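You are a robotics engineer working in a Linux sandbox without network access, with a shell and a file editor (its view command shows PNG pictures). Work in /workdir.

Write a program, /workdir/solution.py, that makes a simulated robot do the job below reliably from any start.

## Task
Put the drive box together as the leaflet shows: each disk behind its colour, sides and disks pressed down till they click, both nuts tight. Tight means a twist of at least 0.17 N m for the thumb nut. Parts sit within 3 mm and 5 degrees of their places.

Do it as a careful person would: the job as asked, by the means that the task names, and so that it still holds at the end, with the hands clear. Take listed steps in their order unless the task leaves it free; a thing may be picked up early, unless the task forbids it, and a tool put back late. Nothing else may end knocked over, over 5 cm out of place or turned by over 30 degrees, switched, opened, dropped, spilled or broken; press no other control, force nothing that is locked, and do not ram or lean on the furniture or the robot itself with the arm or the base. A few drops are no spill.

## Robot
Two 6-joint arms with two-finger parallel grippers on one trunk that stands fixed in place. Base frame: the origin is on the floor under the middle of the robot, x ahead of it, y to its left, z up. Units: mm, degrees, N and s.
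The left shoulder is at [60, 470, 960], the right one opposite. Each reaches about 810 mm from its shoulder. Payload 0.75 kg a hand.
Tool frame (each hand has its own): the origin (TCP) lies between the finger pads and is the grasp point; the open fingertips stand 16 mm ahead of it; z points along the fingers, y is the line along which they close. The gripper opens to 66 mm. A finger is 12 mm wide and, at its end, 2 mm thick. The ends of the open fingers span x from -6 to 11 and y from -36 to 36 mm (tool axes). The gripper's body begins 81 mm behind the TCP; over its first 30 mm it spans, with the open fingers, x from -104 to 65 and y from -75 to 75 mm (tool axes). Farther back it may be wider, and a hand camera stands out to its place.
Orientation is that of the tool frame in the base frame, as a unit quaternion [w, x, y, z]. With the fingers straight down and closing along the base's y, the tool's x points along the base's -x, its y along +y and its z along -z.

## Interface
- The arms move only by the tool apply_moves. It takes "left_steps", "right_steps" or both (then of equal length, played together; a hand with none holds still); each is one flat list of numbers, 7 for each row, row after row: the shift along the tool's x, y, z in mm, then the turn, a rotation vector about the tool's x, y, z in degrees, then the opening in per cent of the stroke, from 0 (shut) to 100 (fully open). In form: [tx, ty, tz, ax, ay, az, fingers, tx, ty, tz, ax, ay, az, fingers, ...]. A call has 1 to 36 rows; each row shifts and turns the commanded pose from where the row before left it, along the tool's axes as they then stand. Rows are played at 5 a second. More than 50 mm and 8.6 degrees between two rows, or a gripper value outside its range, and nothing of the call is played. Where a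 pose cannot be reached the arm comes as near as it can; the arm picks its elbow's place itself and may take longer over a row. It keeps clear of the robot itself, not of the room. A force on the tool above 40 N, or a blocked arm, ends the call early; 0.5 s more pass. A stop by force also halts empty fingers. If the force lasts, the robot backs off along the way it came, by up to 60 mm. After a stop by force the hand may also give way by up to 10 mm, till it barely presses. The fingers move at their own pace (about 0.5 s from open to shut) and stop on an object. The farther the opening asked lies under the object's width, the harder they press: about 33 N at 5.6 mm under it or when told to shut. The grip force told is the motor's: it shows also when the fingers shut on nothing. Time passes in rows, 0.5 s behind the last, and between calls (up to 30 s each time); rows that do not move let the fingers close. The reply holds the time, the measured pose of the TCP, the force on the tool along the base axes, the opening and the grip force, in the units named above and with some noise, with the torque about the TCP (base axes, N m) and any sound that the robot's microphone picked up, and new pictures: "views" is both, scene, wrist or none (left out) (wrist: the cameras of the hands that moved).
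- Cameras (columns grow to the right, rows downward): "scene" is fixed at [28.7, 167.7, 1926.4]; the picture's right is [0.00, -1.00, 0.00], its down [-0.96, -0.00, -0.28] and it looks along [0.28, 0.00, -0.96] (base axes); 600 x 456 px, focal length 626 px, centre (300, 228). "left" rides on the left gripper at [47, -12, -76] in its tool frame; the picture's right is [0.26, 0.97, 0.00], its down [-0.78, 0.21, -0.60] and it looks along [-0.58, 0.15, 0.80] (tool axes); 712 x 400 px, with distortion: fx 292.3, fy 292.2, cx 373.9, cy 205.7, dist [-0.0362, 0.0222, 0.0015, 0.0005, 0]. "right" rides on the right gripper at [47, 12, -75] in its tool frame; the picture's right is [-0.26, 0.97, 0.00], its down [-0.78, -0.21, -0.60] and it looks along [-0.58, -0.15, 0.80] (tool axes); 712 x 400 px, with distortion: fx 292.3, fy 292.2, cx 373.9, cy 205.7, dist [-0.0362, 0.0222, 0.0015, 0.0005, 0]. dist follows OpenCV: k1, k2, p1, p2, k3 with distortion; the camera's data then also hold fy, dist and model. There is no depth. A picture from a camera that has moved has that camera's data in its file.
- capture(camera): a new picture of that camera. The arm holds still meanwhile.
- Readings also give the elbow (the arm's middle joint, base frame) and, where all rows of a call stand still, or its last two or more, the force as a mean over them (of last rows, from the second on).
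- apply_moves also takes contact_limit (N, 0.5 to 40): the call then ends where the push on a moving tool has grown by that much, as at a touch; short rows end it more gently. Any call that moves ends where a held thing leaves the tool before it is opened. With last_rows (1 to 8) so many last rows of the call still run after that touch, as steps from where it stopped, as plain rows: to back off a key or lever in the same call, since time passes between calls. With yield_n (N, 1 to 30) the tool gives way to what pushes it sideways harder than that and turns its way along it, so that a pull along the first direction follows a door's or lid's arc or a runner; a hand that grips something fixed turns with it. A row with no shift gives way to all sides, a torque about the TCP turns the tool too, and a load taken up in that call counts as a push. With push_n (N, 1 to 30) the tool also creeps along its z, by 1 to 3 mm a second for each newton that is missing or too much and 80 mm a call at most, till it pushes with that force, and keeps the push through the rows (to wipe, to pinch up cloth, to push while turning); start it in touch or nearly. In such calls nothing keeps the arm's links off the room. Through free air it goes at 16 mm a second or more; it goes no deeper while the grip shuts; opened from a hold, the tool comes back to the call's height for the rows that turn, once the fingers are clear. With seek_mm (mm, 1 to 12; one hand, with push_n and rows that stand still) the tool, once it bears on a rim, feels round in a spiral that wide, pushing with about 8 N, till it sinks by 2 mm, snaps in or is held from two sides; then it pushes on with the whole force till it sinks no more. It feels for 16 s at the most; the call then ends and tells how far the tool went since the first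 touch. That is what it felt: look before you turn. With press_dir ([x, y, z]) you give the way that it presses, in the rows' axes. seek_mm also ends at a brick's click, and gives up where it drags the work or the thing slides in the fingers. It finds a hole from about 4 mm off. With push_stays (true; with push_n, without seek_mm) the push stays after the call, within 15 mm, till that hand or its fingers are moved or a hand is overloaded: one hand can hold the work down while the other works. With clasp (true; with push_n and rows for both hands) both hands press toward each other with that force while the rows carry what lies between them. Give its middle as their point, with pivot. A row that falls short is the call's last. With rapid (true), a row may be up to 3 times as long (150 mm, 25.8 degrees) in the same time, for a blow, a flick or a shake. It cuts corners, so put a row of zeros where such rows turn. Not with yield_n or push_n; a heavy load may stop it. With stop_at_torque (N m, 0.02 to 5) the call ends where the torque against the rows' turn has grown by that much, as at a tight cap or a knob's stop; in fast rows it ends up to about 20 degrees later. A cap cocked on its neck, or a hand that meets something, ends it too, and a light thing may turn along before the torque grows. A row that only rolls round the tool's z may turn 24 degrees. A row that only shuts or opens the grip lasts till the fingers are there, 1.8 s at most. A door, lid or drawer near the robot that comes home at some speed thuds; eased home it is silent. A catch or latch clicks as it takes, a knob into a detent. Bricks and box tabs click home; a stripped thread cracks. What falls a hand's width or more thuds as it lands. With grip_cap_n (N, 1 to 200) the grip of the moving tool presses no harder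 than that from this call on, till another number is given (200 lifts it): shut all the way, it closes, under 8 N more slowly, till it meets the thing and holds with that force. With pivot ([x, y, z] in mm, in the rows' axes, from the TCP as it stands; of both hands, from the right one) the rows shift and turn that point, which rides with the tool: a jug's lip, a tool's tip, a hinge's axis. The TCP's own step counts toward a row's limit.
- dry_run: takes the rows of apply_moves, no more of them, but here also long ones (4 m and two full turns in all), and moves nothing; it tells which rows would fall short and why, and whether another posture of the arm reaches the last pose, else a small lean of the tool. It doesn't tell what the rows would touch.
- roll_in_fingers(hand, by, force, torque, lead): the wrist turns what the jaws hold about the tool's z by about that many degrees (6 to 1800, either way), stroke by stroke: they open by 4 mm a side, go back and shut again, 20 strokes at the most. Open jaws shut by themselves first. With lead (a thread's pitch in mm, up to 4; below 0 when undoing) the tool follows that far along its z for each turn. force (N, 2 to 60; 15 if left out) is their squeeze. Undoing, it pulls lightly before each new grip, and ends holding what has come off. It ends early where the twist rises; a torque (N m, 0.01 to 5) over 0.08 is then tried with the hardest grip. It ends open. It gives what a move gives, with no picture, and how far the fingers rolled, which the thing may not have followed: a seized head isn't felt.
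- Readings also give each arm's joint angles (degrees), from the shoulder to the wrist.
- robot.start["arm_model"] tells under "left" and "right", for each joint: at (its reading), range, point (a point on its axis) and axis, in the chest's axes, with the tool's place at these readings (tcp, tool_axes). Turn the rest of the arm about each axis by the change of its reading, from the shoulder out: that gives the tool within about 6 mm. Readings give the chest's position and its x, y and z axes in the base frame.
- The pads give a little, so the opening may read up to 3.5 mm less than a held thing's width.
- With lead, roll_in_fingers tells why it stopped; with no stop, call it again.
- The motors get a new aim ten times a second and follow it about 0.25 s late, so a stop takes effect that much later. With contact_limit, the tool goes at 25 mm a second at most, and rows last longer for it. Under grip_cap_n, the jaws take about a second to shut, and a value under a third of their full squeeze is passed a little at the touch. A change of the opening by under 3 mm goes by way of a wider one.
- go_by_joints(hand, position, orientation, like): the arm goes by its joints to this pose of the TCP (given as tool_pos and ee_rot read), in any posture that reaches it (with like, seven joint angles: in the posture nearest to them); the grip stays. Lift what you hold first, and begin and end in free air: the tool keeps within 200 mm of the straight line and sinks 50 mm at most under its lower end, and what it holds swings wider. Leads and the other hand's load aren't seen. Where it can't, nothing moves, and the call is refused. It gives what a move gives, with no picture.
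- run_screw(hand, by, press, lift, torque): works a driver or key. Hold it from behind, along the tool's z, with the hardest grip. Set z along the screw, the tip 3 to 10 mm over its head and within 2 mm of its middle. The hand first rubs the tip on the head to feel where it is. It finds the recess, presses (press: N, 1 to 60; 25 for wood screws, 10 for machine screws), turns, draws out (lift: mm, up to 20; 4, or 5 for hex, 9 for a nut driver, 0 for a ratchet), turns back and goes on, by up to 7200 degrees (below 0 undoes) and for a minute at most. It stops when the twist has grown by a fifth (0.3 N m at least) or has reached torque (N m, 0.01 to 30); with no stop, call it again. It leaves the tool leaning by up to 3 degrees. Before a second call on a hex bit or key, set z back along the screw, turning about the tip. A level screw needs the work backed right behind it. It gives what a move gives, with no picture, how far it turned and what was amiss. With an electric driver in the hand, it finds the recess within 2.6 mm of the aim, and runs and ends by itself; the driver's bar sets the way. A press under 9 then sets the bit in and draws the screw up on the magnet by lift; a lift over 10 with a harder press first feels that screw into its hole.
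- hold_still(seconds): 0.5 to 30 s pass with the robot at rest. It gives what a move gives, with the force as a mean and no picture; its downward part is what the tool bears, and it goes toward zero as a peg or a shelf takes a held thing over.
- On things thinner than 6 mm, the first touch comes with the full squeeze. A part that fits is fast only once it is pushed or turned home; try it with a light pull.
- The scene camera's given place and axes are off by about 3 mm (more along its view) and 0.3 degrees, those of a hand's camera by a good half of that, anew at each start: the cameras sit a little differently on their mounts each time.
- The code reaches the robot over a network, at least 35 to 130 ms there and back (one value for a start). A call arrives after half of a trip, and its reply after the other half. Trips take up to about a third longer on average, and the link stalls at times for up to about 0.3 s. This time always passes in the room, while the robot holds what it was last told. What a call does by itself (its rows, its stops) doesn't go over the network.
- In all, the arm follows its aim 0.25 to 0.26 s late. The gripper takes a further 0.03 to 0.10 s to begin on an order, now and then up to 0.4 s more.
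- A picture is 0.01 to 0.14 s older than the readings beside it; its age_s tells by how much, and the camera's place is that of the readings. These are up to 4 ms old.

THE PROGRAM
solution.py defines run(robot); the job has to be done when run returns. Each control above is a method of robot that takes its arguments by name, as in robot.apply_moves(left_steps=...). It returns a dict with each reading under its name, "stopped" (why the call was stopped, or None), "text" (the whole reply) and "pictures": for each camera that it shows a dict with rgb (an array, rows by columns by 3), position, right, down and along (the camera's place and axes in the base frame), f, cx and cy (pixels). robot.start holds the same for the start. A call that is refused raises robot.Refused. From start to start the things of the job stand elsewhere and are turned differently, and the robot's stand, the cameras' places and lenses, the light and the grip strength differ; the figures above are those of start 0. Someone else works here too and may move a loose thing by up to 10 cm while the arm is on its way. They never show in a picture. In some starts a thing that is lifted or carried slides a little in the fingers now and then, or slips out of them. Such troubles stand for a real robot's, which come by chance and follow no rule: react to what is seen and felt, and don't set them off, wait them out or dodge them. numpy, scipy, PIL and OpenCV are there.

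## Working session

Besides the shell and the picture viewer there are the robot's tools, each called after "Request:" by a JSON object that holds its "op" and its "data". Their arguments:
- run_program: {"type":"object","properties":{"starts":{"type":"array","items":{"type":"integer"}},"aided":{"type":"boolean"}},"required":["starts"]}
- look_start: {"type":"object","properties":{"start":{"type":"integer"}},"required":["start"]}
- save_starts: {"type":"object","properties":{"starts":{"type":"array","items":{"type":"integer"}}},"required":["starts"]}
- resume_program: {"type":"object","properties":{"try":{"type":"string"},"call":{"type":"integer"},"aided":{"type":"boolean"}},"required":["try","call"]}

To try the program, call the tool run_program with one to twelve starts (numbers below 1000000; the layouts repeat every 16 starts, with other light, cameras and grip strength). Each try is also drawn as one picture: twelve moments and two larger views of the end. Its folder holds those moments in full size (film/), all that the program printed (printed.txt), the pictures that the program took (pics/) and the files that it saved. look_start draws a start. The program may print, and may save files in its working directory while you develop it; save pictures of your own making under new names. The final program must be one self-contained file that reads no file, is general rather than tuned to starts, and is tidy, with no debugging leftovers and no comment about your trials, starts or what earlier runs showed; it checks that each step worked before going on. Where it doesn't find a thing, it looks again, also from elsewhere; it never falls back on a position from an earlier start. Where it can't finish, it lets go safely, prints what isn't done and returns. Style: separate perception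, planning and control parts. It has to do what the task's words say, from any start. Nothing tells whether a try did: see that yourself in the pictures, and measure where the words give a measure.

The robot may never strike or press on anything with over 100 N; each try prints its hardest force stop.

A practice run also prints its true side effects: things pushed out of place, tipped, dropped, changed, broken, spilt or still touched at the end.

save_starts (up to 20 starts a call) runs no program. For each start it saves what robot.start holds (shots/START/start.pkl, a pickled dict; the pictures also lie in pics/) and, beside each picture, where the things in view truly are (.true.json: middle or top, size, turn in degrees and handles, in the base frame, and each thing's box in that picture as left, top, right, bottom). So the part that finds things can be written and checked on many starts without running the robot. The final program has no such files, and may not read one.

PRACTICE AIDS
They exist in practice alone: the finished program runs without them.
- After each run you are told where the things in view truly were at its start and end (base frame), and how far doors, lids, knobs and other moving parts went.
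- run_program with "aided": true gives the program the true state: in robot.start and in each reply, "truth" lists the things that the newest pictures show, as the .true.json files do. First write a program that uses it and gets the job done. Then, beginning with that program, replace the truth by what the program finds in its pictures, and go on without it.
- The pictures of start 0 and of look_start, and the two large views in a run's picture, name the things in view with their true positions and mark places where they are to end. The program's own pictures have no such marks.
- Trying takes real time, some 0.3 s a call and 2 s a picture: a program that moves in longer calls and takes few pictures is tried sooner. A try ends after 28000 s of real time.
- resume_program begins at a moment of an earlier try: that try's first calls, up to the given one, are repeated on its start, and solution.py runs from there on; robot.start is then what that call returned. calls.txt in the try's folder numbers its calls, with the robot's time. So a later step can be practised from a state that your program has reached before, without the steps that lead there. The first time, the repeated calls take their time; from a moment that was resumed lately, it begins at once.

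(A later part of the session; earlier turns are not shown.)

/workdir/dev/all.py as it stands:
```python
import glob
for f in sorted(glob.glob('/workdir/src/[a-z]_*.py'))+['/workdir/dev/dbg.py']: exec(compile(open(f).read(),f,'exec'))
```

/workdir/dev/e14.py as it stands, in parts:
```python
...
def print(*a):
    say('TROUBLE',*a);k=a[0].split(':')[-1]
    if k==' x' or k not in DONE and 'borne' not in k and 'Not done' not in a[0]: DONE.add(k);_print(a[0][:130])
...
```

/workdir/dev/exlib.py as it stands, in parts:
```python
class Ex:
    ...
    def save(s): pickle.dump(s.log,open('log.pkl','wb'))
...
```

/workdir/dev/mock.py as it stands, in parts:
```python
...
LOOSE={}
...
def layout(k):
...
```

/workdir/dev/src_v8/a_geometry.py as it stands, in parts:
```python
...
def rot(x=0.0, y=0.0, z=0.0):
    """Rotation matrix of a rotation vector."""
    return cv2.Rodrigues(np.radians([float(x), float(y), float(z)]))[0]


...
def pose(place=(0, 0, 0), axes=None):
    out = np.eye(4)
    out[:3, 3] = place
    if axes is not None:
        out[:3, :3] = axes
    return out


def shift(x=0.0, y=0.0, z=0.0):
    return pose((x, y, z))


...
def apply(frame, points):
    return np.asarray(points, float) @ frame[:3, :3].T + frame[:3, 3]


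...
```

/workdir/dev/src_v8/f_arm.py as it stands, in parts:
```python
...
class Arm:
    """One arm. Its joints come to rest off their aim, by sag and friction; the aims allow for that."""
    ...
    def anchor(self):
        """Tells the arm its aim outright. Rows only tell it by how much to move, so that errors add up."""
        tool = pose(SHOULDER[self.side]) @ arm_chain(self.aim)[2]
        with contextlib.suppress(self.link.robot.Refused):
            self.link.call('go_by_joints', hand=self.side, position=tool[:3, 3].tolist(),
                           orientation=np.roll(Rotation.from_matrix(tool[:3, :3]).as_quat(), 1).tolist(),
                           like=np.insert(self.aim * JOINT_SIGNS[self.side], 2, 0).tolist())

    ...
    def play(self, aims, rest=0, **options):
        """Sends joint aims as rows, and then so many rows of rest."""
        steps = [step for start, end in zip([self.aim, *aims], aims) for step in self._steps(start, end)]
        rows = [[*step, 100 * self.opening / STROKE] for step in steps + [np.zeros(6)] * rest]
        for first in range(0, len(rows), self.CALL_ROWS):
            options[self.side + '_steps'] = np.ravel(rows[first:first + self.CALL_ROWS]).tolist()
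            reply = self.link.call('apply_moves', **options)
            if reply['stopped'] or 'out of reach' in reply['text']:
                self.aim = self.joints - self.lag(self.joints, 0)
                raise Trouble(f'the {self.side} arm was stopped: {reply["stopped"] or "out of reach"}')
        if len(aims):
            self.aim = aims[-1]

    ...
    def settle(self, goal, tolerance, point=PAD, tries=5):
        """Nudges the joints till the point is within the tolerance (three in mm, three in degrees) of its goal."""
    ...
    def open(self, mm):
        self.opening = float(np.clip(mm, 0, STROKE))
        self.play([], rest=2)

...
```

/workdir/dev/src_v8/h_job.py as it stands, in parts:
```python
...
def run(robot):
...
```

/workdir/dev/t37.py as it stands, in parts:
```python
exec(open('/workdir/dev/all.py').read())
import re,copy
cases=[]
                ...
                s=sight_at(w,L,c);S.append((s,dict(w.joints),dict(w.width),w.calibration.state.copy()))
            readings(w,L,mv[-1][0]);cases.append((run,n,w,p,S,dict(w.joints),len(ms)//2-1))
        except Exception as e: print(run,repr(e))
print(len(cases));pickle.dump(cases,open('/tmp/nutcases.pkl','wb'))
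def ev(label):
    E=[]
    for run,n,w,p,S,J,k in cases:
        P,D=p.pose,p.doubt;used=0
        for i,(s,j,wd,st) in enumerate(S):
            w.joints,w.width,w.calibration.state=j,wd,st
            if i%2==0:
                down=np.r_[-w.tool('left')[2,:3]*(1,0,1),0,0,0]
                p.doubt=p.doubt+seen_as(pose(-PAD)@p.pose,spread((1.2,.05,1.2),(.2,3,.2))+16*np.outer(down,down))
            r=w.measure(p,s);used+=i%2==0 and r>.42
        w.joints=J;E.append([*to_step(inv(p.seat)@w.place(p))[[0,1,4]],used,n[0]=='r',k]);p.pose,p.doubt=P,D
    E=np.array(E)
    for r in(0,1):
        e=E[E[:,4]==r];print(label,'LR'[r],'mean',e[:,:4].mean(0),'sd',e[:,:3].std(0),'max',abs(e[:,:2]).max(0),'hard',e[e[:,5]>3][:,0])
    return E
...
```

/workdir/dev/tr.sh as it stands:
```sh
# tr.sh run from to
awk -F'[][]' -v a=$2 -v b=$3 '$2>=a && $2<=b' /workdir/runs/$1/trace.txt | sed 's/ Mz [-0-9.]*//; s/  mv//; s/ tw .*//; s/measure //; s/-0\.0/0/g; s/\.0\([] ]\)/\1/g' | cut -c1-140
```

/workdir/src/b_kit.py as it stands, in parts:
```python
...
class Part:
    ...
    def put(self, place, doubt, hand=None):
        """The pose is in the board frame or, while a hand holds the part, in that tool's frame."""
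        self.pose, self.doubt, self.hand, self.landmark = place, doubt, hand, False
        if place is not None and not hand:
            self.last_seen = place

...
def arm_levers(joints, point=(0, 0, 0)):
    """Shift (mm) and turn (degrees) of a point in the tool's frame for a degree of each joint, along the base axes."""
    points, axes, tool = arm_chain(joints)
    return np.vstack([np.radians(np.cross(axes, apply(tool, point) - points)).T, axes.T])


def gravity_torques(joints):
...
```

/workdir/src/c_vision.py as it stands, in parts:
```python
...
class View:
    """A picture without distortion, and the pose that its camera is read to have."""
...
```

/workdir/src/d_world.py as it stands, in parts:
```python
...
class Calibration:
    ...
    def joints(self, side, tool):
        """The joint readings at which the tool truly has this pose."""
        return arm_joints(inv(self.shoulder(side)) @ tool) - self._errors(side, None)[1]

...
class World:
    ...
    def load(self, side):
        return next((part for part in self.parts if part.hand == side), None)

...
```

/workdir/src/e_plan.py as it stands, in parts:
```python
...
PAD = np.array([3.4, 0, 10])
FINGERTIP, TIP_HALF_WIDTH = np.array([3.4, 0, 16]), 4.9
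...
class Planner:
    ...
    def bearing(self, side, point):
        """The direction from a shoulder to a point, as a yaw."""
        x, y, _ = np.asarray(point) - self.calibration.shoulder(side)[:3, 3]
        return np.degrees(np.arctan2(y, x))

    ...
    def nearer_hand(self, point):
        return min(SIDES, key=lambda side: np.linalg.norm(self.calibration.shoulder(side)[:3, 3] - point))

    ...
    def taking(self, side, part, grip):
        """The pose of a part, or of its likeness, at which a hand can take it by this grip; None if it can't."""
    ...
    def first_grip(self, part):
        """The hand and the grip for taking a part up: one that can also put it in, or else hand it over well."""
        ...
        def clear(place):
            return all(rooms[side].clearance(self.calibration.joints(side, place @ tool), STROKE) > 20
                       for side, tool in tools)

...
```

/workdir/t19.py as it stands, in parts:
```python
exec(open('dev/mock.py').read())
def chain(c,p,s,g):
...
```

```bash
cd /workdir; free -g | head -2; mkdir -p /tmp/nc; python3 - <<'E'
s=open('dev/t37.py').read()
a,b=s.split("print(len(cases))")
a=a.replace("cases.append((run,n,w,p,S,dict(w.joints),len(ms)//2-1))","pickle.dump((run,n,w,p,S,dict(w.joints),len(ms)//2-1),open(f'/tmp/nc/{run}{n[0]}','wb'));View._maps.clear()")
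open('dev/t37.py','w').write(a)
b="exec(open('/workdir/dev/all.py').read())\n"+b[b.index('def ev'):].replace("in cases:","in (pickle.load(open(f,'rb')) for f in sorted(glob.glob('/tmp/nc/*'))):")
open('dev/t38.py','w').write(b)
E
time python3 dev/t37.py; ls /tmp/nc | wc -l; time python3 dev/t38.py
```

```text
               total        used        free      shared  buff/cache   available
Mem:               3           0           3           0           0           3
74
now L mean [-0.06  0.19 -0.25  0.5 ] sd [0.51 0.33 1.11] max [1.46 0.95] hard []
now R mean [-0.08  0.16 -0.29  0.03] sd [0.84 0.75 0.88] max [2.46 2.97] hard [-2.46  0.59  0.7 ]
190 4 L mean [-0.06  0.19 -0.25  0.5 ] sd [0.51 0.33 1.11] max [1.46 0.95] hard []
190 4 R mean [-0.08  0.16 -0.29  0.03] sd [0.84 0.75 0.88] max [2.46 2.97] hard [-2.46  0.59  0.7 ]
190 2 L mean [ 0.01  0.21 -0.32  2.  ] sd [0.51 0.33 1.13] max [1.28 0.95] hard []
190 2 R mean [-0.05  0.17 -0.34  1.94] sd [0.89 0.74 1.  ] max [2.79 3.03] hard [-2.79  1.3   0.72]
165 4 L mean [-0.05  0.19 -0.29  0.79] sd [0.5  0.34 1.1 ] max [1.45 1.01] hard []
165 4 R mean [-0.09  0.17 -0.33  0.33] sd [0.83 0.76 0.91] max [2.5  3.03] hard [-2.5   0.67  0.74]
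165 2 L mean [ 0.01  0.21 -0.38  2.  ] sd [0.52 0.33 1.13] max [1.32 0.98] hard []
165 2 R mean [ 0.    0.18 -0.35  2.  ] sd [0.87 0.75 0.94] max [2.06 3.02] hard [-2.06  1.56  0.71]
real	2m51.160s
user	3m34.180s
sys	0m5.523s

real	1m3.789s
user	1m48.204s
sys	0m2.553s
```

```bash
cd /workdir; cat > dev/t39.py <<'E'
import glob,re,numpy as np
for d in sorted(glob.glob('/workdir/runs/0[1-4]*/trace.txt')):
    t=open(d).read();run=d.split('/')[-2]
    if run<'018': continue
    for n,prev in(('left nut','lid'),('right nut','left nut')):
        a=re.search(r'\[(\d+)\] CHECKPOINT %s in'%prev,t);b=re.search(r'\[(\d+)\] CHECKPOINT %s in'%n,t)
        if not(a and b): continue
        mv=[(np.array(v.split(),float),int(f.split()[2])) for c,v,f in re.findall(r'\[(\d+)\]  mv . \[(.*?)\] w \S+ F \[(.*?)\]',t) if int(a[1])<int(c)<int(b[1])]
        fails=[(p[0],q[0]) for p,q in zip(mv,mv[1:]) if q[1]>=6 and 7.5<q[0][2]<13 and abs(q[0][:2]).max()<6]
        if len(fails)>1: print(run,n,len(fails),'hover',np.mean([f[0][:3] for f in fails],0).round(1),'contact',np.mean([f[1][:3] for f in fails],0).round(1),'last',[m[0][:3].tolist() for m in mv[-3:]])
E
python3 dev/t39.py; cat > dev/t40.py <<'E'
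exec(open('dev/mock.py').read())
for k in (0,1,2,5,8,9,11,13):
    c=layout(k);W=c.world;o=[]
    for i,p in enumerate(W.parts):
        if p.pose is None: p.put(LOOSE[p.name],p.doubt)
        if p.kind=='nut': s=p.seat[:3,3];p.seat=pose(s,rot(z=c.planner.bearing(c.planner.nearer_hand(s),s)))
        f=c.planner.first_grip(p)
        if f:
            s,g=f;e=lambda T:round(W.calibration.joints(s,T)[2]);P=c.planner.taking(s,p,g)
            o.append(f"{p.name[:4]} {s[0]}{g.pitch} {e(P@g.tool)},{e(shift(z=50)@P@g.tool)}>{e(shift(z=p.rim)@p.seat@g.tool)}")
        p.put(p.seat,p.doubt)
    print(k,W.calibration.state[:2],' | '.join(o))
E
python3 dev/t40.py
```

```text
018_start105 left nut 2 hover [-0.6  0.6 13.4] contact [2.4 0.2 9.6] last [[0.2, 0.3, 12.3], [-0.9, -0.6, 4.8], [0.6, 0.0, 4.6]]
024_start405 right nut 14 hover [ 0.5  0.  13. ] contact [ 2.3  0.  11. ] last [[-0.7, -0.9, 12.9], [-1.0, -0.4, 5.9], [-1.4, -0.0, 3.1]]
045_start708 right nut 5 hover [ 0.1 -0.2 13. ] contact [ 1.2 -0.2 10.6] last [[-1.0, -0.5, 5.8], [-0.8, -0.4, 5.8], [0.6, -0.3, 2.3]]
045_start711 right nut 55 hover [ 0.2  0.  13.1] contact [ 2.8 -0.1 11. ] last [[-1.2, -0.3, 6.0], [-1.0, -0.2, 5.9], [-1.2, 0.0, 6.1]]
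0 [420. 225.] back l0 121,119>99 | rear l0 116,112>88 | fron l0 118,114>104 | disk l10 43,35>99 | disk l20 39,31>104 | disk l35 38,31>112 | disk r50 85,84>11 | cont l0 66,62>78 | filt l10 60,55>105 | fan l20 39,31>89 | lid l0 118,117>92 | left l0 87,86>104 | righ l0 63,62>72
1 [420. 125.] back l0 102,100>80 | rear l0 107,103>69 | fron l0 112,108>86 | disk l40 34,27>107 | disk r50 89,88>11 | disk r50 99,98>11 | disk r50 108,106>11 | cont l20 41,33>71 | filt r40 107,105>11 | fan r60 125,125>61 | lid l0 97,96>72 | left l0 50,48>92 | righ l16 46,44>66
2 [470. 125.] back l0 93,92>67 | rear l0 96,92>51 | fron l0 101,97>74 | disk r50 68,66>11 | disk r50 80,79>11 | disk r50 90,89>11 | disk r50 99,98>11 | cont l30 38,30>69 | filt r40 101,99>11 | fan r70 121,122>58 | lid l0 91,90>57 | left l4 40,38>84 | righ l24 44,43>65
5 [520. 125.] back l0 83,82>48 | rear l10 92,89>38 | fron l0 88,84>59 | disk r50 54,52>11 | disk r50 68,67>11 | disk r50 79,78>11 | disk r50 89,87>11 | cont l45 39,35>72 | filt r65 102,103>11 | fan r50 111,111>26 | lid l0 87,86>31 | left l8 37,35>74 | righ l32 41,41>63
8 [520. 175.] back l0 94,92>62 | rear l0 88,84>43 | fron l0 91,87>71 | disk l50 40,37>108 | disk r50 51,49>11 | disk r50 66,64>11 | disk r50 78,76>11 | cont l20 37,27>60 | filt l45 38,33>105 | fan r70 105,106>11 | lid l0 90,89>52 | left l0 46,44>71 | righ l20 45,43>58
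9 [470. 175.] back l0 104,102>78 | rear l0 101,97>65 | fron l0 104,101>85 | disk l35 36,29>104 | disk r50 65,63>11 | disk r50 78,76>11 | disk r50 88,87>11 | cont l10 42,33>63 | filt l35 44,39>107 | fan r60 110,110>11 | lid l0 112,111>70 | left l0 61,59>86 | righ l12 48,46>62
11 [370. 125.] back l0 109,107>91 | rear l0 117,113>82 | fron l0 123,119>96 | disk l30 41,34>107 | disk r50 97,95>11 | disk r50 106,105>11 | disk r50 115,114>24 | cont l5 38,28>68 | filt l35 34,26>115 | fan r40 125,122>53 | lid l0 144,142>83 | left l0 50,48>102 | righ l16 43,41>77
13 [470. 225.] back l0 112,111>87 | rear l0 105,101>74 | fron l0 107,103>93 | disk l20 37,27>98 | disk l35 41,35>107 | disk r50 62,60>11 | disk r50 76,74>11 | cont l0 52,46>64 | filt l10 45,38>94 | fan r45 94,93>11 | lid l0 105,103>79 | left l0 84,83>92 | righ l0 52,50>57
```

```bash
cd /workdir; grep -B2 -A1 "STOPPED.*passed its limit" runs/0[1-4]*/trace.txt | cut -c1-150 | head -40; python3 - <<'E'
import pickle
L=pickle.load(open('/workdir/runs/045_start708/log.pkl','rb'))
for i in (620,621): print(L[i]['text'][:1500],'\n')
E
diff dev/src_v3/f_arm.py src/f_arm.py | head -80
```

```text
runs/025_start320/trace.txt-[147]  mv l [-44.5 154.0 33.6 0.0 0.4 90.0] w 6.3 F [0 -1 -6] Mz -0.04 tw -0.04 g 27.4
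runs/025_start320/trace.txt-[148]  mv l [-45.1 154.1 190.2 0.1 0.5 89.9] w 6.3 F [1 -1 -5] Mz 0.01 tw 0.01 g 27.1
runs/025_start320/trace.txt:[149] STOPPED stopped in row 15 (left hand): the force on the tool passed its limit at 40 N (the readings are from after t
runs/025_start320/trace.txt-[149]  mv l [117.5 440.4 163.7 -23.4 -17.5 89.5] w 6.3 F [4 0 0] Mz 0.12 tw 0.04 g 27.7
--
runs/026_start507/trace.txt-[459]  mv r tip [84.9 -197.8 97.5] w 30.8 F [-17 -18 26] Mz 0.0 tw -0.18 g 7.2
runs/026_start507/trace.txt-[460]  mv r tip [88.0 -198.9 98.8] w 26.6 F [-13 -17 32] Mz 0.33 tw -0.08 g 32.9
runs/026_start507/trace.txt:[461] STOPPED stopped in row 1 (right hand): the force on the tool passed its limit at 46 N (the readings are from after t
runs/026_start507/trace.txt-[461]  mv r tip [93.9 -203.9 100.1] w 23.1 F [4 -1 4] Mz 0.16 tw 0.06 g 7.6
--
runs/026_start507/trace.txt-[522] measure blue disk r 522 0.73 104 step [-0.2 -0.2 -2.4 -0.6 -0.6 -0.4] off [80.5 -178.8 -22.7 -5.3 0.2 0.0] ([-0.7 -2
runs/026_start507/trace.txt-[523]  mv r tip [79.7 -205.6 89.0] w 36.3 F [-5 -7 12] Mz 0.13 tw -0.04 g 24.0
runs/026_start507/trace.txt:[524] STOPPED stopped in row 4 (right hand): the force on the tool passed its limit at 41 N (the readings are from after t
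runs/026_start507/trace.txt-[524]  mv r tip [83.0 -207.5 84.4] w 39.8 F [1 -2 2] Mz -0.02 tw 0.06 g 12.7
--
runs/034_start11/trace.txt-[103]  mv r tip [-36.1 -360.0 84.3] w 41.8 F [-10 -20 9] Mz 0.02 tw -0.17 g 4.9
runs/034_start11/trace.txt-[105]  mv r tip [-28.6 -349.4 100.3] w 41.4 F [-12 -24 21] Mz 0.09 tw -0.07 g 3.9
runs/034_start11/trace.txt:[107] STOPPED stopped in row 3 (right hand): the force on the tool passed its limit at 46 N (the readings are from after th
runs/034_start11/trace.txt-[107]  mv r tip [-24.9 -349.2 102.7] w 42.0 F [0 -2 3] Mz -0.04 tw -0.06 g 0.6
--
runs/036_start562/trace.txt-[457]  mv r tip [-60.0 -230.5 83.3] w 19.8 F [1 2 -3] Mz 0.04 tw 0.08 g 0.2
runs/036_start562/trace.txt-[458]  mv r tip [-59.7 -230.8 83.5] w 5.0 F [2 1 0] Mz 0.15 tw 0.06 g 22.6
runs/036_start562/trace.txt:[459] STOPPED stopped in row 9 (right hand): the force on the tool passed its limit at 40 N (the readings are from after t
runs/036_start562/trace.txt-[459]  mv r [-53.9 -308.1 -20.1 1.8 3.2 -0.8] w 5.3 F [1 1 -1] Mz -0.16 tw -0.21 g 23.1
--
runs/036_start571/trace.txt-[458]  mv r tip [-59.8 -231.7 83.9] w 20.2 F [1 2 -1] Mz -0.2 tw -0.12 g 0.0
runs/036_start571/trace.txt-[459]  mv r tip [-59.7 -231.5 83.8] w 5.0 F [-1 2 -1] Mz -0.11 tw 0.05 g 24.8
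runs/036_start571/trace.txt:[460] STOPPED stopped in row 8 (right hand): the force on the tool passed its limit at 40 N (the readings are from after t
runs/036_start571/trace.txt-[460]  mv r [-51.4 -309.3 -20.0 2.5 3.3 -1.6] w 5.3 F [2 3 -2] Mz -0.14 tw -0.16 g 24.7
--
runs/045_start708/trace.txt-[619]  mv l tip [-129.7 -246.0 2.5] w 38.0 F [-6 14 2] Mz -0.02 tw -0.03 g 0.1
runs/045_start708/trace.txt-[620]  mv l tip [-129.3 -245.7 2.5] w 21.2 F [-7 14 2] Mz -0.01 tw 0.01 g 33.2
runs/045_start708/trace.txt:[621] STOPPED stopped in row 8 (left hand): the force on the tool passed its limit at 40 N (the readings are from after th
runs/045_start708/trace.txt-[621]  mv l [13.2 -195.1 -117.4 0.1 1.9 -17.2] w 21.2 F [0 1 0] Mz 0.03 tw 0.01 g 32.9
time_s: 1113.3
left_tool_pos: [339.9, -118.6, 767.9]
left_ee_rot: [0.15, 0.537, 0.827, -0.069]
left_contact_force: [-6.7, 13.5, 1.8]
left_mean force: [-6.32, 13.71, 2.17]
left_moment: [-0.2, -0.03, -0.01]
left_width: 21.2
left_grip_force: 33.2
left_joint angles: [65.3, 65.1, 0.0, 39.4, -2.9, 56.7, 0.4]
left_elbow: [184.1, 199.8, 1032.0]
right_tool_pos: [308.0, -470.2, 1031.3]
right_ee_rot: [0.003, -0.002, 1.0, 0.001]
right_contact_force: [0.0, 0.2, -0.3]
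right_mean force: [-0.02, -0.04, 0.03]
right_moment: [0.0, 0.01, 0.01]
right_width: 66.0
right_grip_force: 0.1
right_joint angles: [-0.2, -20.9, 0.0, 116.7, 0.1, 84.0, -0.4]
right_elbow: [9.1, -469.9, 1261.1]
left joints allow a turn about the tool's z of: [170.0, -170.0]
chest position: [-0.1, 0.1, 960.0]
chest axes: [[1.0, 0.0, 0.0], [0.0, 1.0, 0.0], [0.0, 0.0, 1.0]] 

time_s: 1115.3
left_tool_pos: [335.7, -116.1, 778.6]
left_ee_rot: [0.135, 0.539, 0.829, -0.062]
left_contact_force: [0.0, 1.0, 0.4]
left_moment: [0.18, 0.03, 0.03]
left_width: 21.2
left_grip_force: 32.9
left_joint angles: [65.5, 64.7, 0.0, 37.9, -2.7, 60.5, 0.4]
left_elbow: [182.9, 199.8, 1034.9]
right_tool_pos: [308.0, -470.2, 1031.3]
right_ee_rot: [0.003, -0.002, 1.0, 0.001]
right_contact_force: [-0.3, -0.8, -0.4]
right_moment: [-0.03, 0.01, -0.02]
right_width: 66.0
right_grip_force: 0.1
right_joint angles: [-0.2, -20.9, 0.0, 116.7, 0.1, 84.0, -0.4]
right_elbow: [9.1, -469.9, 1261.1]
left joints allow a turn about the tool's z of: [170.0, -170.0]
chest position: [-0.1, 0.1, 960.0]
chest axes: [[1.0, 0.0, 0.0], [0.0, 1.0, 0.0], [0.0, 0.0, 1.0]]
stops so far: 1, the hardest at 40 N
stopped in row 8 (left hand): the force on the tool passed its limit at 40 N (the readings are from after the stop); the commanded pose is now the measured one 

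160c160
<         if not max(grip.width - 4.5, 0.3) < self.width < grip.width + 2:
---
>         if not grip.holds(self.width):
```

```bash
cd /workdir; ls runs/044_start701/pics | grep png | tr '\n' ' ' | sed 's/\.png//g' | cut -c1-1100; echo; cat runs/044_start701/pics/$(ls runs/044_start701/pics | grep json | sed -n 30p); echo; grep "CHECKPOINT" runs/045_start701/trace.txt | cut -c1-60 | head -8; grep -n "right nut" runs/024_start402/trace.txt | sed -n 1,12p | cut -c1-120
```

```text
000_left 000_right 000_scene 001_scene 010_right 014_right 017_right 022_right 029_left 033_left 037_left 041_left 048_right 052_left 063_right 064_left 067_right 068_left 084_left 086_right 092_left 105_right 106_left 108_right 109_left 125_left 127_right 132_left 147_right 148_left 150_right 151_left 162_left 164_right 170_left 174_left 184_right 185_left 187_right 188_left 218_left 220_right 226_left 241_left 244_left 257_left 260_left 263_left 266_left 268_left 271_left 273_left 275_left 280_left 282_left 284_left 289_right 291_right 293_right 297_left 308_right 309_left 311_right 312_left 327_left 329_right 333_right 343_right 344_left 354_right 355_left 357_right 358_left 374_left 376_right 382_left 394_left 397_left 407_right 408_left 410_right 411_left 435_left 437_right 442_left 452_right 453_left 455_right 456_left 470_left 472_right 479_left 490_right 491_left 493_right 494_left 549_left 551_right 556_right 564_right 565_left 573_right 574_left 576_right 577_left 596_left 598_right 603_scene 606_right 611_left 614_left 624_right 625_left 628_right 629_left 639_left 641_rig

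{"position": [421.7, 281.0, 993.7], "right": [0.9647, 0.2628, 0.014], "down": [0.2014, -0.7711, 0.604], "along": [0.1696, -0.5799, -0.7969], "f": 292.3, "cx": 373.9, "cy": 205.7, "fy": 292.2, "dist": [-0.0362, 0.0222, 0.0015, 0.0005, 0], "model": "radial", "age_s": 0.036}
[89] CHECKPOINT backplane in 138.5 [467.25 223.58 751.45  -0
[119] CHECKPOINT rear panel in 186.8 [467.39 223.7  751.26  
[151] CHECKPOINT front panel in 245.4 [467.79 224.08 751.22 
[198] CHECKPOINT red disk in 329.3 [467.82 224.19 751.41  -0
[232] CHECKPOINT yellow disk in 388.6 [467.99 224.38 751.55 
[280] CHECKPOINT green disk in 466.6 [467.98 224.26 751.54  
[325] CHECKPOINT blue disk in 538.9 [467.88 224.18 751.73  -
[360] CHECKPOINT controller in 596.9 [467.9  224.07 751.73  
618:[559] measure right nut r 559 0.89 80 step [-1.6 -0.9 0.3 -0.2 -0.1 0.0] off [-136.6 -158.4 -127.2 -0.2 -0.1 0.0]
619:[559] measure right nut r 559 0.35 20 step [0.0 0.0 0.0 0.0 0.0 0.0] off [127.5 45.0 -127.5 0.0 0.0 0.0]
620:[559] measure right nut r 559 0.15 82 step [0.0 0.0 0.0 0.0 0.0 0.0] off [-265.0 -10.0 -139.5 0.0 0.0 0.0]
621:[559] measure right nut r 559 0.0 82 step [0.0 0.0 0.0 0.0 0.0 0.0] off [152.5 57.5 -139.5 0.0 0.0 0.0]
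728:[671] measure right nut l 671 0.96 70 step [-1.1 0.5 -0.7 -0.2 0.0 0.0] off [24.5 -207.3 -127.9 -0.2 0.0 -18.3]
737:[680] measure right nut r 679 0.0 18 step [0.0 0.0 0.0 0.0 0.0 0.0] off [-1.8 2.5 46.9 0.0 -0.0 0.0]
738:[680] measure right nut l 680 1.0 40 step [-0.3 0.1 0.5 -0.3 0.4 -0.0] off [-2.1 2.6 47.4 -0.2 0.4 -0.0]
742:[683] measure right nut r 682 0.0 16 step [0.0 0.0 0.0 0.0 0.0 0.0] off [-0.8 0.3 21.0 0.0 -0.1 -0.0]
743:[683] measure right nut l 683 1.0 40 step [0.1 0.0 -0.0 -0.0 -0.1 0.0] off [-0.7 0.3 21.0 -0.0 -0.2 -0.0]
754:[697] measure right nut l 697 0.95 92 step [-0.3 0.3 0.2 -0.0 0.0 0.0] off [-0.3 0.3 5.4 -0.0 0.0 0.0]
759:[703] measure right nut l 703 0.99 95 step [-0.8 -1.2 -0.0 -0.0 0.0 -0.0] off [-1.0 -0.9 5.1 -0.0 0.0 0.0]
765:[710] measure right nut l 710 0.96 95 step [-1.3 -1.9 0.1 -0.0 0.0 -0.0] off [-2.3 -2.8 4.8 -0.0 0.0 -0.0]
```

```bash
cd /workdir; sed -n 224,258p runs/044_start701/calls.txt | sed 's/apply_moves/m/; s/capture/C/; s/go_by_joints/G/' | tr '\n' ';'; echo; sh dev/tr.sh 045_start701 198 212; python3 - <<'E'
import cv2,numpy as np,json
ims=[]
for n in (226,241,244,257):
    f=f'/workdir/runs/044_start701/pics/{n}_left';im=cv2.imread(f+'.png')[::-1,::-1].copy();cv2.putText(im,str(n),(5,20),0,.7,(0,255,255),2);ims.append(im);print(n,json.load(open(f+'.json'))['position'])
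cv2.imwrite('/tmp/a.png',np.vstack([np.hstack(ims[:2]),np.hstack(ims[2:])]))
E
```

```text
224 378.8 s G;225 378.9 s C;226 381.0 s m;227 381.1 s C;228 383.3 s m;229 383.4 s C;230 387.5 s m;231 388.3 s G;232 388.4 s C;233 390.4 s m;234 390.5 s C;235 392.5 s m;236 392.6 s C;237 395.1 s m;238 400.9 s m;239 401.7 s G;240 401.8 s C;241 403.8 s m;242 403.8 s C;243 406.1 s m;244 406.1 s C;245 410.9 s m;246 411.7 s G;247 416.4 s m;248 417.1 s G;249 417.2 s C;250 419.2 s m;251 419.3 s C;252 421.3 s m;253 421.4 s C;254 456.2 s m;255 457.0 s G;256 457.1 s C;257 458.9 s m;258 460.9 s m;
[198] see right 0.81 [0 0 0.1]
[198] red disk r 198 0.86 54 step [0 0 0 0 0 0] off [0 0.2 0.2 0.3 -0.1 0.3] ([0 0.1 0] 0)
[198] CHECKPOINT red disk in 329.3 [467.82 224.19 751.41  03]
[199] r tip [-163 -700.4 263.2] w 66.1 F [6 0 2]
[201] l tip [63.2 -162.3 137.7] w 65.8 F [5 -5 2]
[203] see left 0.8 [0 0.1 0]
[203] yellow disk l 203 0.8 223 step [-0.2 0.1 0.1 0.1 0 0] off [79.8 -187.9 -16.7 0.1 0 0] ([0.2 -0.1 -0.1] 0)
[204] l tip [72.5 -160.7 120.7] w 23.5 F [-2 2 2]
[205] l tip [80.9 -159.8 90.9] w 23.5 F [-11 10 1]
[206] l tip [81.4 -160.4 91] w 9 F [-12 11 1]
[207] l [79.1 -188.5 30.7 0.1 0.1 0.1] w 9 F [-11 11 -3]
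[208] l [87.5 -196.6 109 -4.4 -4.5 0] w 9 F [10 -9 0]
[209] l [-0.5 0.2 137.6 0.1 0.2 -0.1] w 9 F [8 -6 2]
[211] r tip [-113.4 -76.2 219.1] w 66.1 F [-2 -3 0]
[212] see right 0.83 [0.2 0 -0.1]
226 [460.5, 49.4, 963.4]
241 [431.9, 127.6, 1009.6]
244 [461.6, 49.8, 963.8]
257 [431.0, 127.6, 1008.6]
```

View /tmp/a.png

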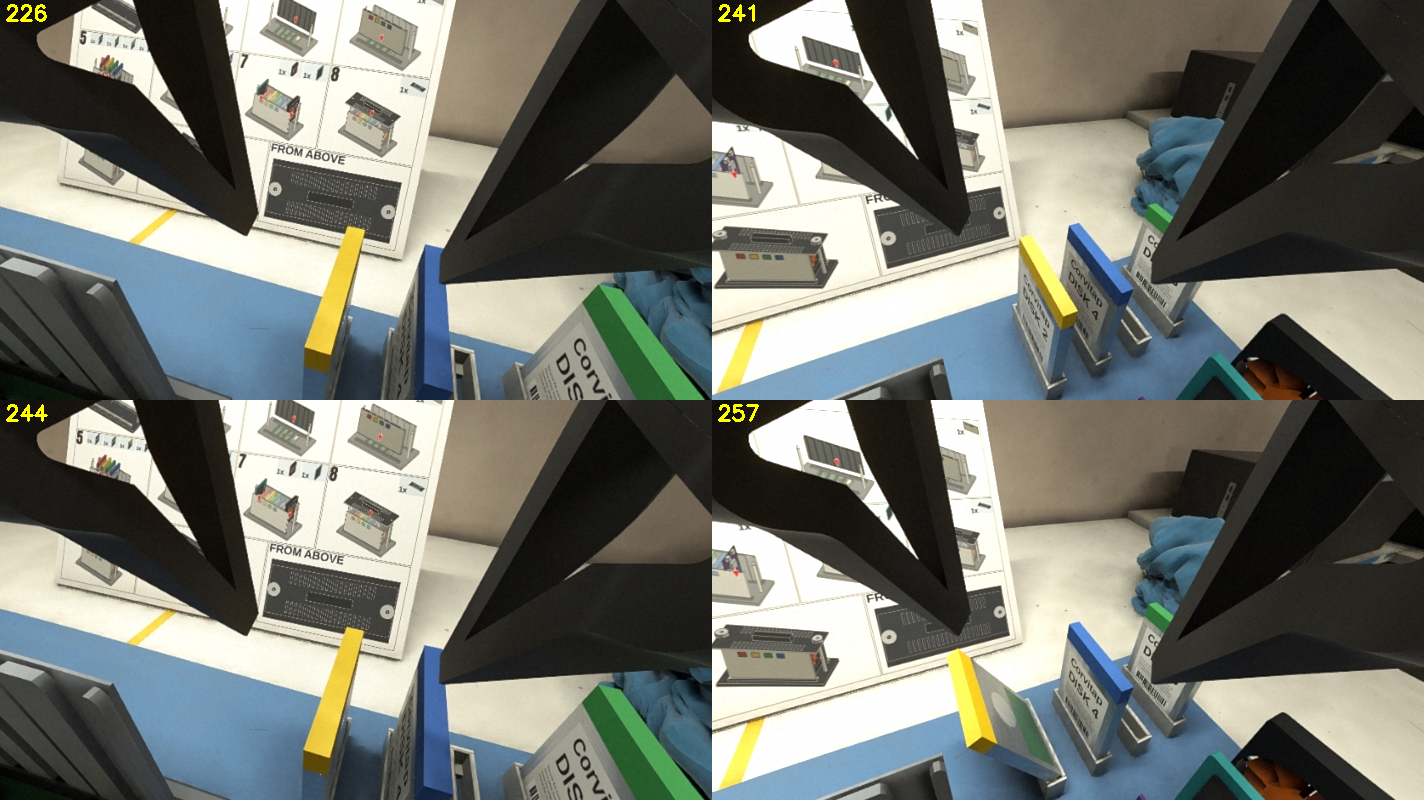

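```bash
cd /workdir; sed -n 196,224p runs/044_start701/calls.txt | sed 's/apply_moves/m/; s/capture/C/; s/go_by_joints/G/; s/ s / /' | tr '\n' ';'; cat > dev/t41.py <<'E'
import glob,re,numpy as np
N=[]
for d in sorted(glob.glob('/workdir/runs/0[2-4]*/trace.txt')):
    t=open(d).read();run=d.split('/')[-2]
    mv=[(int(c),s,np.array(v.split(),float),float(w),float(g)) for c,s,v,w,g in re.findall(r'\[(\d+)\]  mv (.) tip \[(.*?)\] w (\S+) F .* g (\S+)',t)]
    for i in range(8,len(mv)):
        if mv[i][4]>15 and mv[i-1][4]<3 and mv[i][2][2]<125:
            k=0
            while mv[i-k-1][0]==mv[i][0]-k-1 and k<8: k+=1
            N.append(k)
            e=np.array([m[2] for m in mv[i-k+1:i]])
            if k>=5 and k<8 and np.ptp(e,axis=0).max()>4 and run[:3] in('022','024','045','042'): print(run,mv[i][0],mv[i][1],e[0].round(),(e[1:]-e[0]).round(1).tolist())
print(np.bincount(N))
E
python3 dev/t41.py
```

```text
196 337.2 m;197 338.4 m;198 339.8 m;199 340.8 m;200 342.4 m;201 343.4 m;202 346.3 m;203 347.1 G;204 347.2 C;205 351.8 m;206 352.7 G;207 352.8 C;208 354.4 m;209 356.4 m;210 357.6 m;211 358.8 m;212 361.6 m;213 363.5 m;214 364.3 m;215 365.3 m;216 366.3 m;217 369.4 m;218 370.1 G;219 370.2 C;220 373.6 m;221 374.4 G;222 374.5 C;223 378.0 m;224 378.8 G;022_start113 316 l [ -55. -175.   90.] [[0.3, 1.1, -6.7], [0.6, 0.1, 2.5], [0.3, 0.4, -0.9]]
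022_start113 512 l [-131. -245.    4.] [[0.7, -0.6, -2.1], [1.0, -0.9, 2.2], [0.7, -1.4, 1.1]]
022_start120 368 l [ -56. -173.   84.] [[2.4, -3.3, 5.9], [1.6, -1.2, 3.5], [2.3, -2.2, 4.0]]
024_start400 177 l [  78. -158.   86.] [[3.6, -2.4, 9.7], [1.7, -0.5, 3.9], [2.9, -1.8, 2.6], [2.8, -1.8, 9.0], [3.0, -1.6, 3.3]]
024_start404 345 l [ -54. -177.   90.] [[-1.1, 0.7, 2.4], [1.5, 1.4, -3.0], [0.8, 0.5, -0.5]]
024_start404 635 l [-130. -246.    3.] [[0.5, -2.3, 2.0], [1.5, -0.6, 3.3], [0.4, -0.7, -0.9], [1.8, -1.3, 4.8], [1.5, -1.0, 2.4]]
024_start406 206 l [  83. -161.   93.] [[0.8, -0.1, 2.6], [-0.3, 0.5, 0.6], [-0.2, 0.5, 1.1], [1.1, 1.4, -2.3], [1.0, 1.8, -2.6]]
024_start408 349 l [ -56. -175.   84.] [[4.8, -6.6, 22.2], [1.5, -2.2, 5.3], [1.7, -1.9, 7.2], [2.6, -1.7, 6.1], [1.6, -0.3, 2.9]]
024_start411 321 l [ -57. -175.   84.] [[-0.3, 0.5, 2.9], [0.7, -1.3, 3.0], [-0.6, 0.5, -0.5], [-0.1, -1.1, 5.3], [-0.5, -0.5, 1.7]]
024_start411 482 l [-123. -189.    1.] [[1.4, -3.8, 3.8], [1.1, -3.1, 2.4], [1.1, -2.3, 4.7], [1.0, -2.3, 3.0]]
042_start617 466 l [ -57. -178.   90.] [[-0.7, 1.3, -2.1], [0.5, 0.7, -4.7], [1.6, 1.5, 0.9], [0.1, 2.8, -8.2], [0.9, 1.9, 0.2]]
042_start617 485 l [ -55. -174.   86.] [[2.0, -2.4, 3.1], [-0.9, 1.6, -3.8], [-0.1, 0.1, 1.9], [-2.5, -0.9, -0.2], [0.0, -2.4, 3.5]]
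042_start617 522 l [ -48. -227.   89.] [[-1.1, 2.2, -4.1], [-0.7, 1.4, -1.3], [-0.5, 0.8, -3.5]]
042_start617 656 l [-113. -243.    8.] [[-1.8, 4.5, -2.9], [-1.4, 2.6, -3.8], [-1.5, 2.8, -5.0]]
042_start618 621 l [-131. -173.   -0.] [[1.9, -3.6, 8.3], [1.9, -2.8, 5.9], [0.4, 0.1, 1.6], [1.3, -1.2, 5.7], [0.8, 0.1, 0.3]]
042_start622 210 l [  67. -159.  100.] [[0.7, -0.6, 3.4], [0.5, -0.1, 1.1], [-0.8, -0.6, -2.8], [-0.5, -1.2, -0.5]]
042_start622 769 l [-130. -175.    0.] [[1.4, -1.5, 5.9], [0.9, 0.1, 0.6], [0.9, -0.6, 4.5], [1.1, -1.1, 4.6], [0.8, -0.5, 2.3]]
045_start701 167 l [  83. -244.   93.] [[1.1, -0.9, 4.1], [0.4, 0.1, -1.8], [1.3, -1.4, 2.7], [0.8, -0.9, 1.9], [1.1, 1.5, -3.0]]
045_start701 294 l [  84. -203.   92.] [[0.3, 0.4, 3.6], [0.4, 1.3, -2.0], [0.2, -0.4, 4.6], [-0.3, -0.2, 5.0], [0.0, 0.3, 4.2]]
045_start701 671 l [-132. -245.    2.] [[0.6, 0.7, -1.2], [1.8, -0.4, 3.0], [1.1, 0.0, 2.3], [1.1, 0.1, 1.9]]
[ 14   2 663 219  80  35  17  41]
```

```bash
cd /workdir; cat > dev/t42.py <<'E'
exec(open('/workdir/dev/all.py').read())
for run,c in(('024_start408',349),('042_start617',466),('042_start618',621),('024_start400',177)):
    L=load(run);print(run,L[c]['q'],gravity_torques(L[c]['q']),Arm.SAG*gravity_torques(L[c]['q']))
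    for i in range(c-7,c):
        if 'q' in L[i]: print(L[i]['sense'].astype(int),'aim',(L[i]['aim']-L[c]['q'])[[1,2,4]],'q',(L[i]['q']-L[c]['q'])[[1,2,4]],'lag',(L[i]['q']-L[i]['aim'])[:5],'z',apply(L[i]['tool'],FINGERTIP)[2].round(1))
E
python3 dev/t42.py
```

```text
024_start408 [-55.66  62.83  27.8   19.63  82.78 -56.62] [ 0.    9.55  3.72 -0.31  0.12  0.01] [ 0.    1.53  0.52 -0.17  0.02  0.  ]
[ 1  1 -1 -1  1  1] aim [-4.3   1.41  1.01] q [-4.02  2.71  0.63] lag [-0.09  0.27  1.31  0.   -0.39] z 114.0
[ 1  1  1  0 -1 -1] aim [-2.08  2.84 -2.27] q [-0.92  2.36 -1.44] lag [-0.23  1.16 -0.48 -0.11  0.83] z 83.6
[ 1 -1  0  0 -1  0] aim [-3.79  1.76 -1.77] q [-1.01 -1.47  0.06] lag [-0.24  2.79 -3.23 -0.13  1.82] z 105.8
[ 1 -1  1  0 -1 -1] aim [-4.74  3.86 -2.8 ] q [-1.18  1.91 -1.57] lag [-0.22  3.56 -1.96 -0.16  1.23] z 88.9
[ 1  0  0 -1  1  0] aim [-2.74  1.36 -1.18] q [-1.27  1.67 -1.29] lag [-0.21  1.47  0.31  0.05 -0.12] z 90.8
[-1  1  0  1  0  0] aim [-1.39  1.12 -1.23] q [-0.56  0.52 -0.65] lag [ 0.19  0.83 -0.6  -0.28  0.58] z 89.7
[0 1 0 0 1 0] aim [-0.92 -0.03 -0.25] q [-0.   -0.02  0.02] lag [ 0.02  0.92  0.01 -0.07  0.27] z 86.5
042_start617 [-55.99  53.93  41.77   7.73  80.5  -54.7 ] [ 0.    9.18  3.68 -0.17  0.1   0.  ] [ 0.    1.47  0.51 -0.09  0.02  0.  ]
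[ 1 -1  1 -1 -1 -1] aim [-2.9  -4.13  4.79] q [-0.35 -4.25  5.12] lag [-0.14  2.55 -0.12  0.11  0.32] z 116.1
[ 1  1  1  0 -1 -1] aim [ 0.06 -0.97  0.52] q [ 1.   -1.87  1.3 ] lag [-0.33  0.95 -0.9   0.01  0.79] z 90.0
[ 1  1  0 -1  1  0] aim [ 0.52 -2.34  1.65] q [ 1.29 -2.02  1.7 ] lag [-0.33  0.77  0.31  0.15  0.05] z 87.9
[ 1  0  0  0 -1  0] aim [-0.31 -2.49  1.39] q [ 1.43 -1.79  1.05] lag [-0.22  1.75  0.7  -0.11 -0.35] z 85.3
[ 1 -1  0  0  1  0] aim [-1.38 -2.26  1.56] q [ 0.66 -1.38  1.  ] lag [-0.13  2.05  0.88  0.   -0.56] z 90.9
[0 1 0 0 0 0] aim [ 0.25 -1.85  1.1 ] q [ 0.87 -0.05 -0.11] lag [-0.04  0.62  1.8  -0.09 -1.21] z 81.8
[ 0 -1  0  0  0  0] aim [-2.15 -0.51 -0.02] q [-0.    0.04 -0.04] lag [-0.02  2.15  0.56 -0.11 -0.02] z 90.2
042_start618 [-61.47  63.96  39.77  -0.36  76.04  89.59] [0.   9.35 3.49 0.1  0.   0.  ] [0.   1.5  0.49 0.05 0.   0.  ]
[ 0  1  1  0 -1 -1] aim [-1.88 -3.39  4.95] q [-1.76 -2.7   4.77] lag [ 0.03  0.12  0.69  0.15 -0.18] z 33.0
[ 0  1  1 -1 -1  1] aim [ 0.44 -2.46  1.75] q [ 1.15 -2.09  1.87] lag [-0.    0.71  0.36  0.15  0.12] z -0.0
[ 0 -1  0  0 -1  0] aim [-1.8  -2.52  1.58] q [ 0.25 -1.9   1.38] lag [-0.02  2.05  0.61  0.08 -0.19] z 8.3
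[0 1 0 0 1 0] aim [ 0.23 -2.33  1.54] q [ 0.4  -1.74  1.23] lag [-0.01  0.17  0.58  0.15 -0.31] z 5.9
[0 1 0 0 1 0] aim [ 0.23 -2.17  1.45] q [ 0.52 -1.15  1.22] lag [ 0.03  0.29  1.02  0.06 -0.23] z 1.6
[ 0 -1  0  0 -1  0] aim [-2.13 -1.57  0.83] q [-0.04 -0.82  0.9 ] lag [-0.01  2.09  0.75  0.22  0.07] z 5.7
[ 0  1  0 -1 -1  0] aim [-0.2  -1.24  0.55] q [-0.18  0.51 -0.34] lag [ 0.01  0.02  1.75  0.32 -0.9 ] z 0.3
024_start400 [-45.    54.05  42.5    7.91  77.   -43.91] [ 0.    9.22  3.72 -0.16  0.14  0.  ] [ 0.    1.48  0.52 -0.09  0.03  0.  ]
[ 1  1  1  0 -1 -1] aim [-2.71 -1.09  3.01] q [-2.52 -0.78  3.13] lag [-0.18  0.19  0.31 -0.23  0.12] z 118.7
[ 1  1  1  1 -1 -1] aim [-0.61  0.18 -0.38] q [-0.02  0.62  0.19] lag [-0.26  0.59  0.45 -0.09  0.57] z 86.0
[ 1 -1  0 -1 -1  0] aim [-3.07  0.04 -0.66] q [-1.27  1.33 -1.09] lag [-0.15  1.8   1.29  0.18 -0.43] z 95.7
[0 1 0 0 0 0] aim [-1.13  0.74 -1.05] q [-1.45  2.73 -1.92] lag [ 0.   -0.32  1.99  0.02 -0.87] z 89.9
[ 0  0  0  0 -1  0] aim [-2.74  2.15 -2.52] q [-1.3   2.74 -2.49] lag [ 0.04  1.44  0.6  -0.13  0.04] z 88.6
[ 0 -1  0  0  1  0] aim [-3.97  2.16 -2.1 ] q [-2.15  3.18 -2.52] lag [ 0.01  1.82  1.03 -0.07 -0.42] z 95.0
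[ 0  1 -1  0  1  0] aim [-0.52 -0.68  0.02] q [-0.28  0.54 -0.45] lag [ 0.03  0.24  1.22 -0.   -0.47] z 89.3
```

```bash
cd /workdir; cat > dev/t43.py <<'E'
exec(open('/workdir/dev/all.py').read())
D=[]
for k,d in enumerate(sorted(glob.glob('runs/02[24]*/log.pkl')+glob.glob('runs/04[25]*/log.pkl'))):
    L=pickle.load(open(d,'rb'))
    for i in range(2,len(L)):
        a,b=L[i-1],L[i]
        if 'q' in a and 'q' in b and a['side']==b['side'] and b[b['side']+'_grip_force']<3 and b[b['side']+'_width']>15 and abs(b['aim']-a['aim']).max()>0 and b['side']+'_mean force' in b:
            D.append(np.r_[k,b['side']=='left',b['time_s']-a['time_s'],b['sense'],b['aim'],b['q'],a['aim'],a['q']])
np.save('/tmp/settle.npy',D)
E
python3 dev/t43.py; cat > dev/t44.py <<'E'
exec(open('/workdir/dev/all.py').read())
D=np.load('/tmp/settle.npy');S,A,Q,A0,Q0=[D[:,3+6*i:9+6*i] for i in range(5)]
T=np.array([gravity_torques(q) for q in Q]);R=Q-A-(Arm.SAG*T-S*(Arm.FRICTION+Arm.LOAD_FRICTION*abs(T)))
J=np.array([arm_levers(q,PAD) for q in Q]);X=np.einsum('ijk,ik->ij',J,R)
short=D[:,2]<1.4
for lo,hi in((20,33),(33,38),(38,43),(43,48),(48,55),(55,65),(65,80),(80,100),(100,170)):
    m=(Q[:,2]>lo)&(Q[:,2]<=hi);o=[]
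    for n,s in(('glide',~short&(S[:,1]==1)),('dn',short&(S[:,1]==1)),('up',short&(S[:,1]==-1)),('0',short&(S[:,1]==0))):
        s=s&m
        if s.sum()>2:o.append(f'{n} n{s.sum()} z{X[s,2].mean():.1f}±{X[s,2].std():.1f} el{R[s,2].mean():.1f}±{R[s,2].std():.1f}')
    print(lo,' | '.join(o))
E
python3 dev/t44.py
```

```text
20 glide n40 z0.6±3.5 el-0.2±1.0 | dn n24 z0.9±3.7 el-0.8±1.1 | up n6 z7.3±6.8 el-1.7±1.3 | 0 n24 z1.9±2.3 el-0.4±0.5
33 glide n328 z0.5±1.4 el0.2±0.6 | dn n51 z0.4±3.4 el-0.2±0.8 | up n40 z2.4±1.5 el-0.2±0.7 | 0 n92 z0.7±2.1 el-0.0±0.4
38 glide n92 z1.4±3.9 el0.1±0.6 | dn n42 z3.0±6.0 el-0.1±0.7 | up n29 z2.2±0.9 el-0.1±0.8 | 0 n30 z-0.7±1.8 el0.2±0.4
43 glide n40 z0.5±1.8 el0.2±0.6 | dn n14 z0.4±1.1 el0.3±0.4 | up n11 z1.7±1.3 el0.4±0.4 | 0 n10 z-0.1±0.8 el0.1±0.2
48 glide n42 z0.7±1.2 el-0.1±0.4 | dn n9 z-0.3±1.5 el-0.1±0.2 | up n4 z1.8±1.3 el-0.2±0.2 | 0 n10 z0.7±1.0 el-0.1±0.2
55 glide n39 z1.0±1.3 el-0.1±0.4 | dn n27 z2.0±1.6 el-0.0±0.1 | up n12 z0.7±1.5 el-0.3±0.4 | 0 n21 z0.8±0.9 el-0.2±0.2
65 glide n109 z0.6±0.8 el0.0±0.3 | dn n25 z1.7±2.7 el-0.0±0.5 | up n11 z0.7±1.4 el-0.8±0.8 | 0 n75 z0.5±0.9 el-0.1±0.2
80 glide n287 z0.7±0.9 el-0.0±0.2 | dn n44 z1.9±2.7 el-0.1±0.2 | up n22 z1.4±2.4 el-0.8±0.7 | 0 n135 z0.2±0.7 el-0.0±0.2
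100 glide n238 z0.6±0.8 el-0.0±0.2 | dn n12 z1.6±2.2 el-0.0±0.1 | 0 n75 z0.0±0.5 el-0.0±0.1
```

```bash
cd /workdir; grep -B2 -A1 "REACH" runs/0[2-4]*/trace.txt | cut -c1-130 | head -20; python3 - <<'E'
import json,glob,numpy as np
o=[]
for f in sorted(glob.glob('/workdir/runs/044_start701/pics/*.json'),key=lambda f:int(f.split('/')[-1].split('_')[0])):
    n=int(f.split('/')[-1].split('_')[0])
    if 640<n<830: j=json.load(open(f));o.append(f"{n}{f.split('_')[-1][0]}{np.round(j['position']).astype(int).tolist()}".replace(', ',' '))
print(' '.join(o))
E
```

```text
runs/026_start505/trace.txt-[597]  mv r tip [-328.9 -88.7 159.7] w 66.0 F [0 1 -4] Mz -0.14 tw 0.01 g 0.0
runs/026_start505/trace.txt-[598]  mv l [-0.2 -0.7 45.6 0.1 0.2 0.4] w 22.1 F [3 -2 -2] Mz 0.0 tw -0.0 g 33.1
runs/026_start505/trace.txt:[600] REACH
runs/026_start505/trace.txt-[600]  mv r tip [-314.4 -93.8 109.4] w 65.8 F [-4 -8 4] Mz 0.08 tw -0.15 g 0.0
--
runs/026_start505/trace.txt-[796]  mv l [1.0 1.4 45.0 0.1 -0.1 0.3] w 21.3 F [5 -4 3] Mz -0.01 tw -0.01 g 33.2
runs/026_start505/trace.txt-[798] STOPPED stopped in row 26 (right hand): the arm was blocked (hand on the robot's body); the comm
runs/026_start505/trace.txt:[798] REACH
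runs/026_start505/trace.txt-[798]  mv r tip [-355.9 -153.8 127.9] w 66.0 F [-2 -3 2] Mz -0.03 tw 0.02 g 0.0
--
runs/026_start505/trace.txt-[802]  mv r tip [-354.2 -154.8 171.2] w 66.0 F [-1 0 -4] Mz -0.13 tw 0.15 g 0.1
runs/026_start505/trace.txt-[803]  mv l [0.9 0.2 51.0 -0.0 -0.7 0.3] w 21.3 F [14 -14 2] Mz -0.01 tw -0.01 g 33.0
runs/026_start505/trace.txt:[805] REACH
runs/026_start505/trace.txt-[805]  mv r tip [-322.0 -189.7 101.4] w 65.4 F [0 8 2] Mz 0.06 tw -0.1 g 0.0
--
runs/026_start507/trace.txt-[1180] LOCATED [(np.float64(0.51) [-40.0 -276.0 30.0] 143) (np.float64(0.45) [-40.0 -276.0 30.0] 37) (
runs/026_start507/trace.txt-[1180] TAKE fan right RimGrip 0.0 41 14.5
runs/026_start507/trace.txt:[1181] REACH
runs/026_start507/trace.txt-[1181]  mv r tip [-119.3 -231.4 93.6] w 66.0 F [-1 -1 4] Mz -0.12 tw -0.09 g 0.0
--
641r[285 58 1026] 647l[283 100 895] 657r[284 147 942] 658l[417 328 1019] 661r[284 148 941] 662l[417 328 991] 675l[503 289 982] 683l[503 290 982] 691l[503 290 982] 698l[503 289 982] 706l[504 290 980] 714l[504 290 980] 722l[504 290 978] 729l[503 289 978] 752l[335 344 1041] 758l[504 289 978] 771l[279 297 1005] 774l[327 180 1050] 776l[327 179 1050] 779s[236 269 1811] 782r[287 -61 916] 788l[304 8 898] 797r[319 -16 980] 798l[426 142 1022] 800r[319 -15 981] 801l[427 141 995] 815l[488 79 982] 824l[487 80 976]
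```

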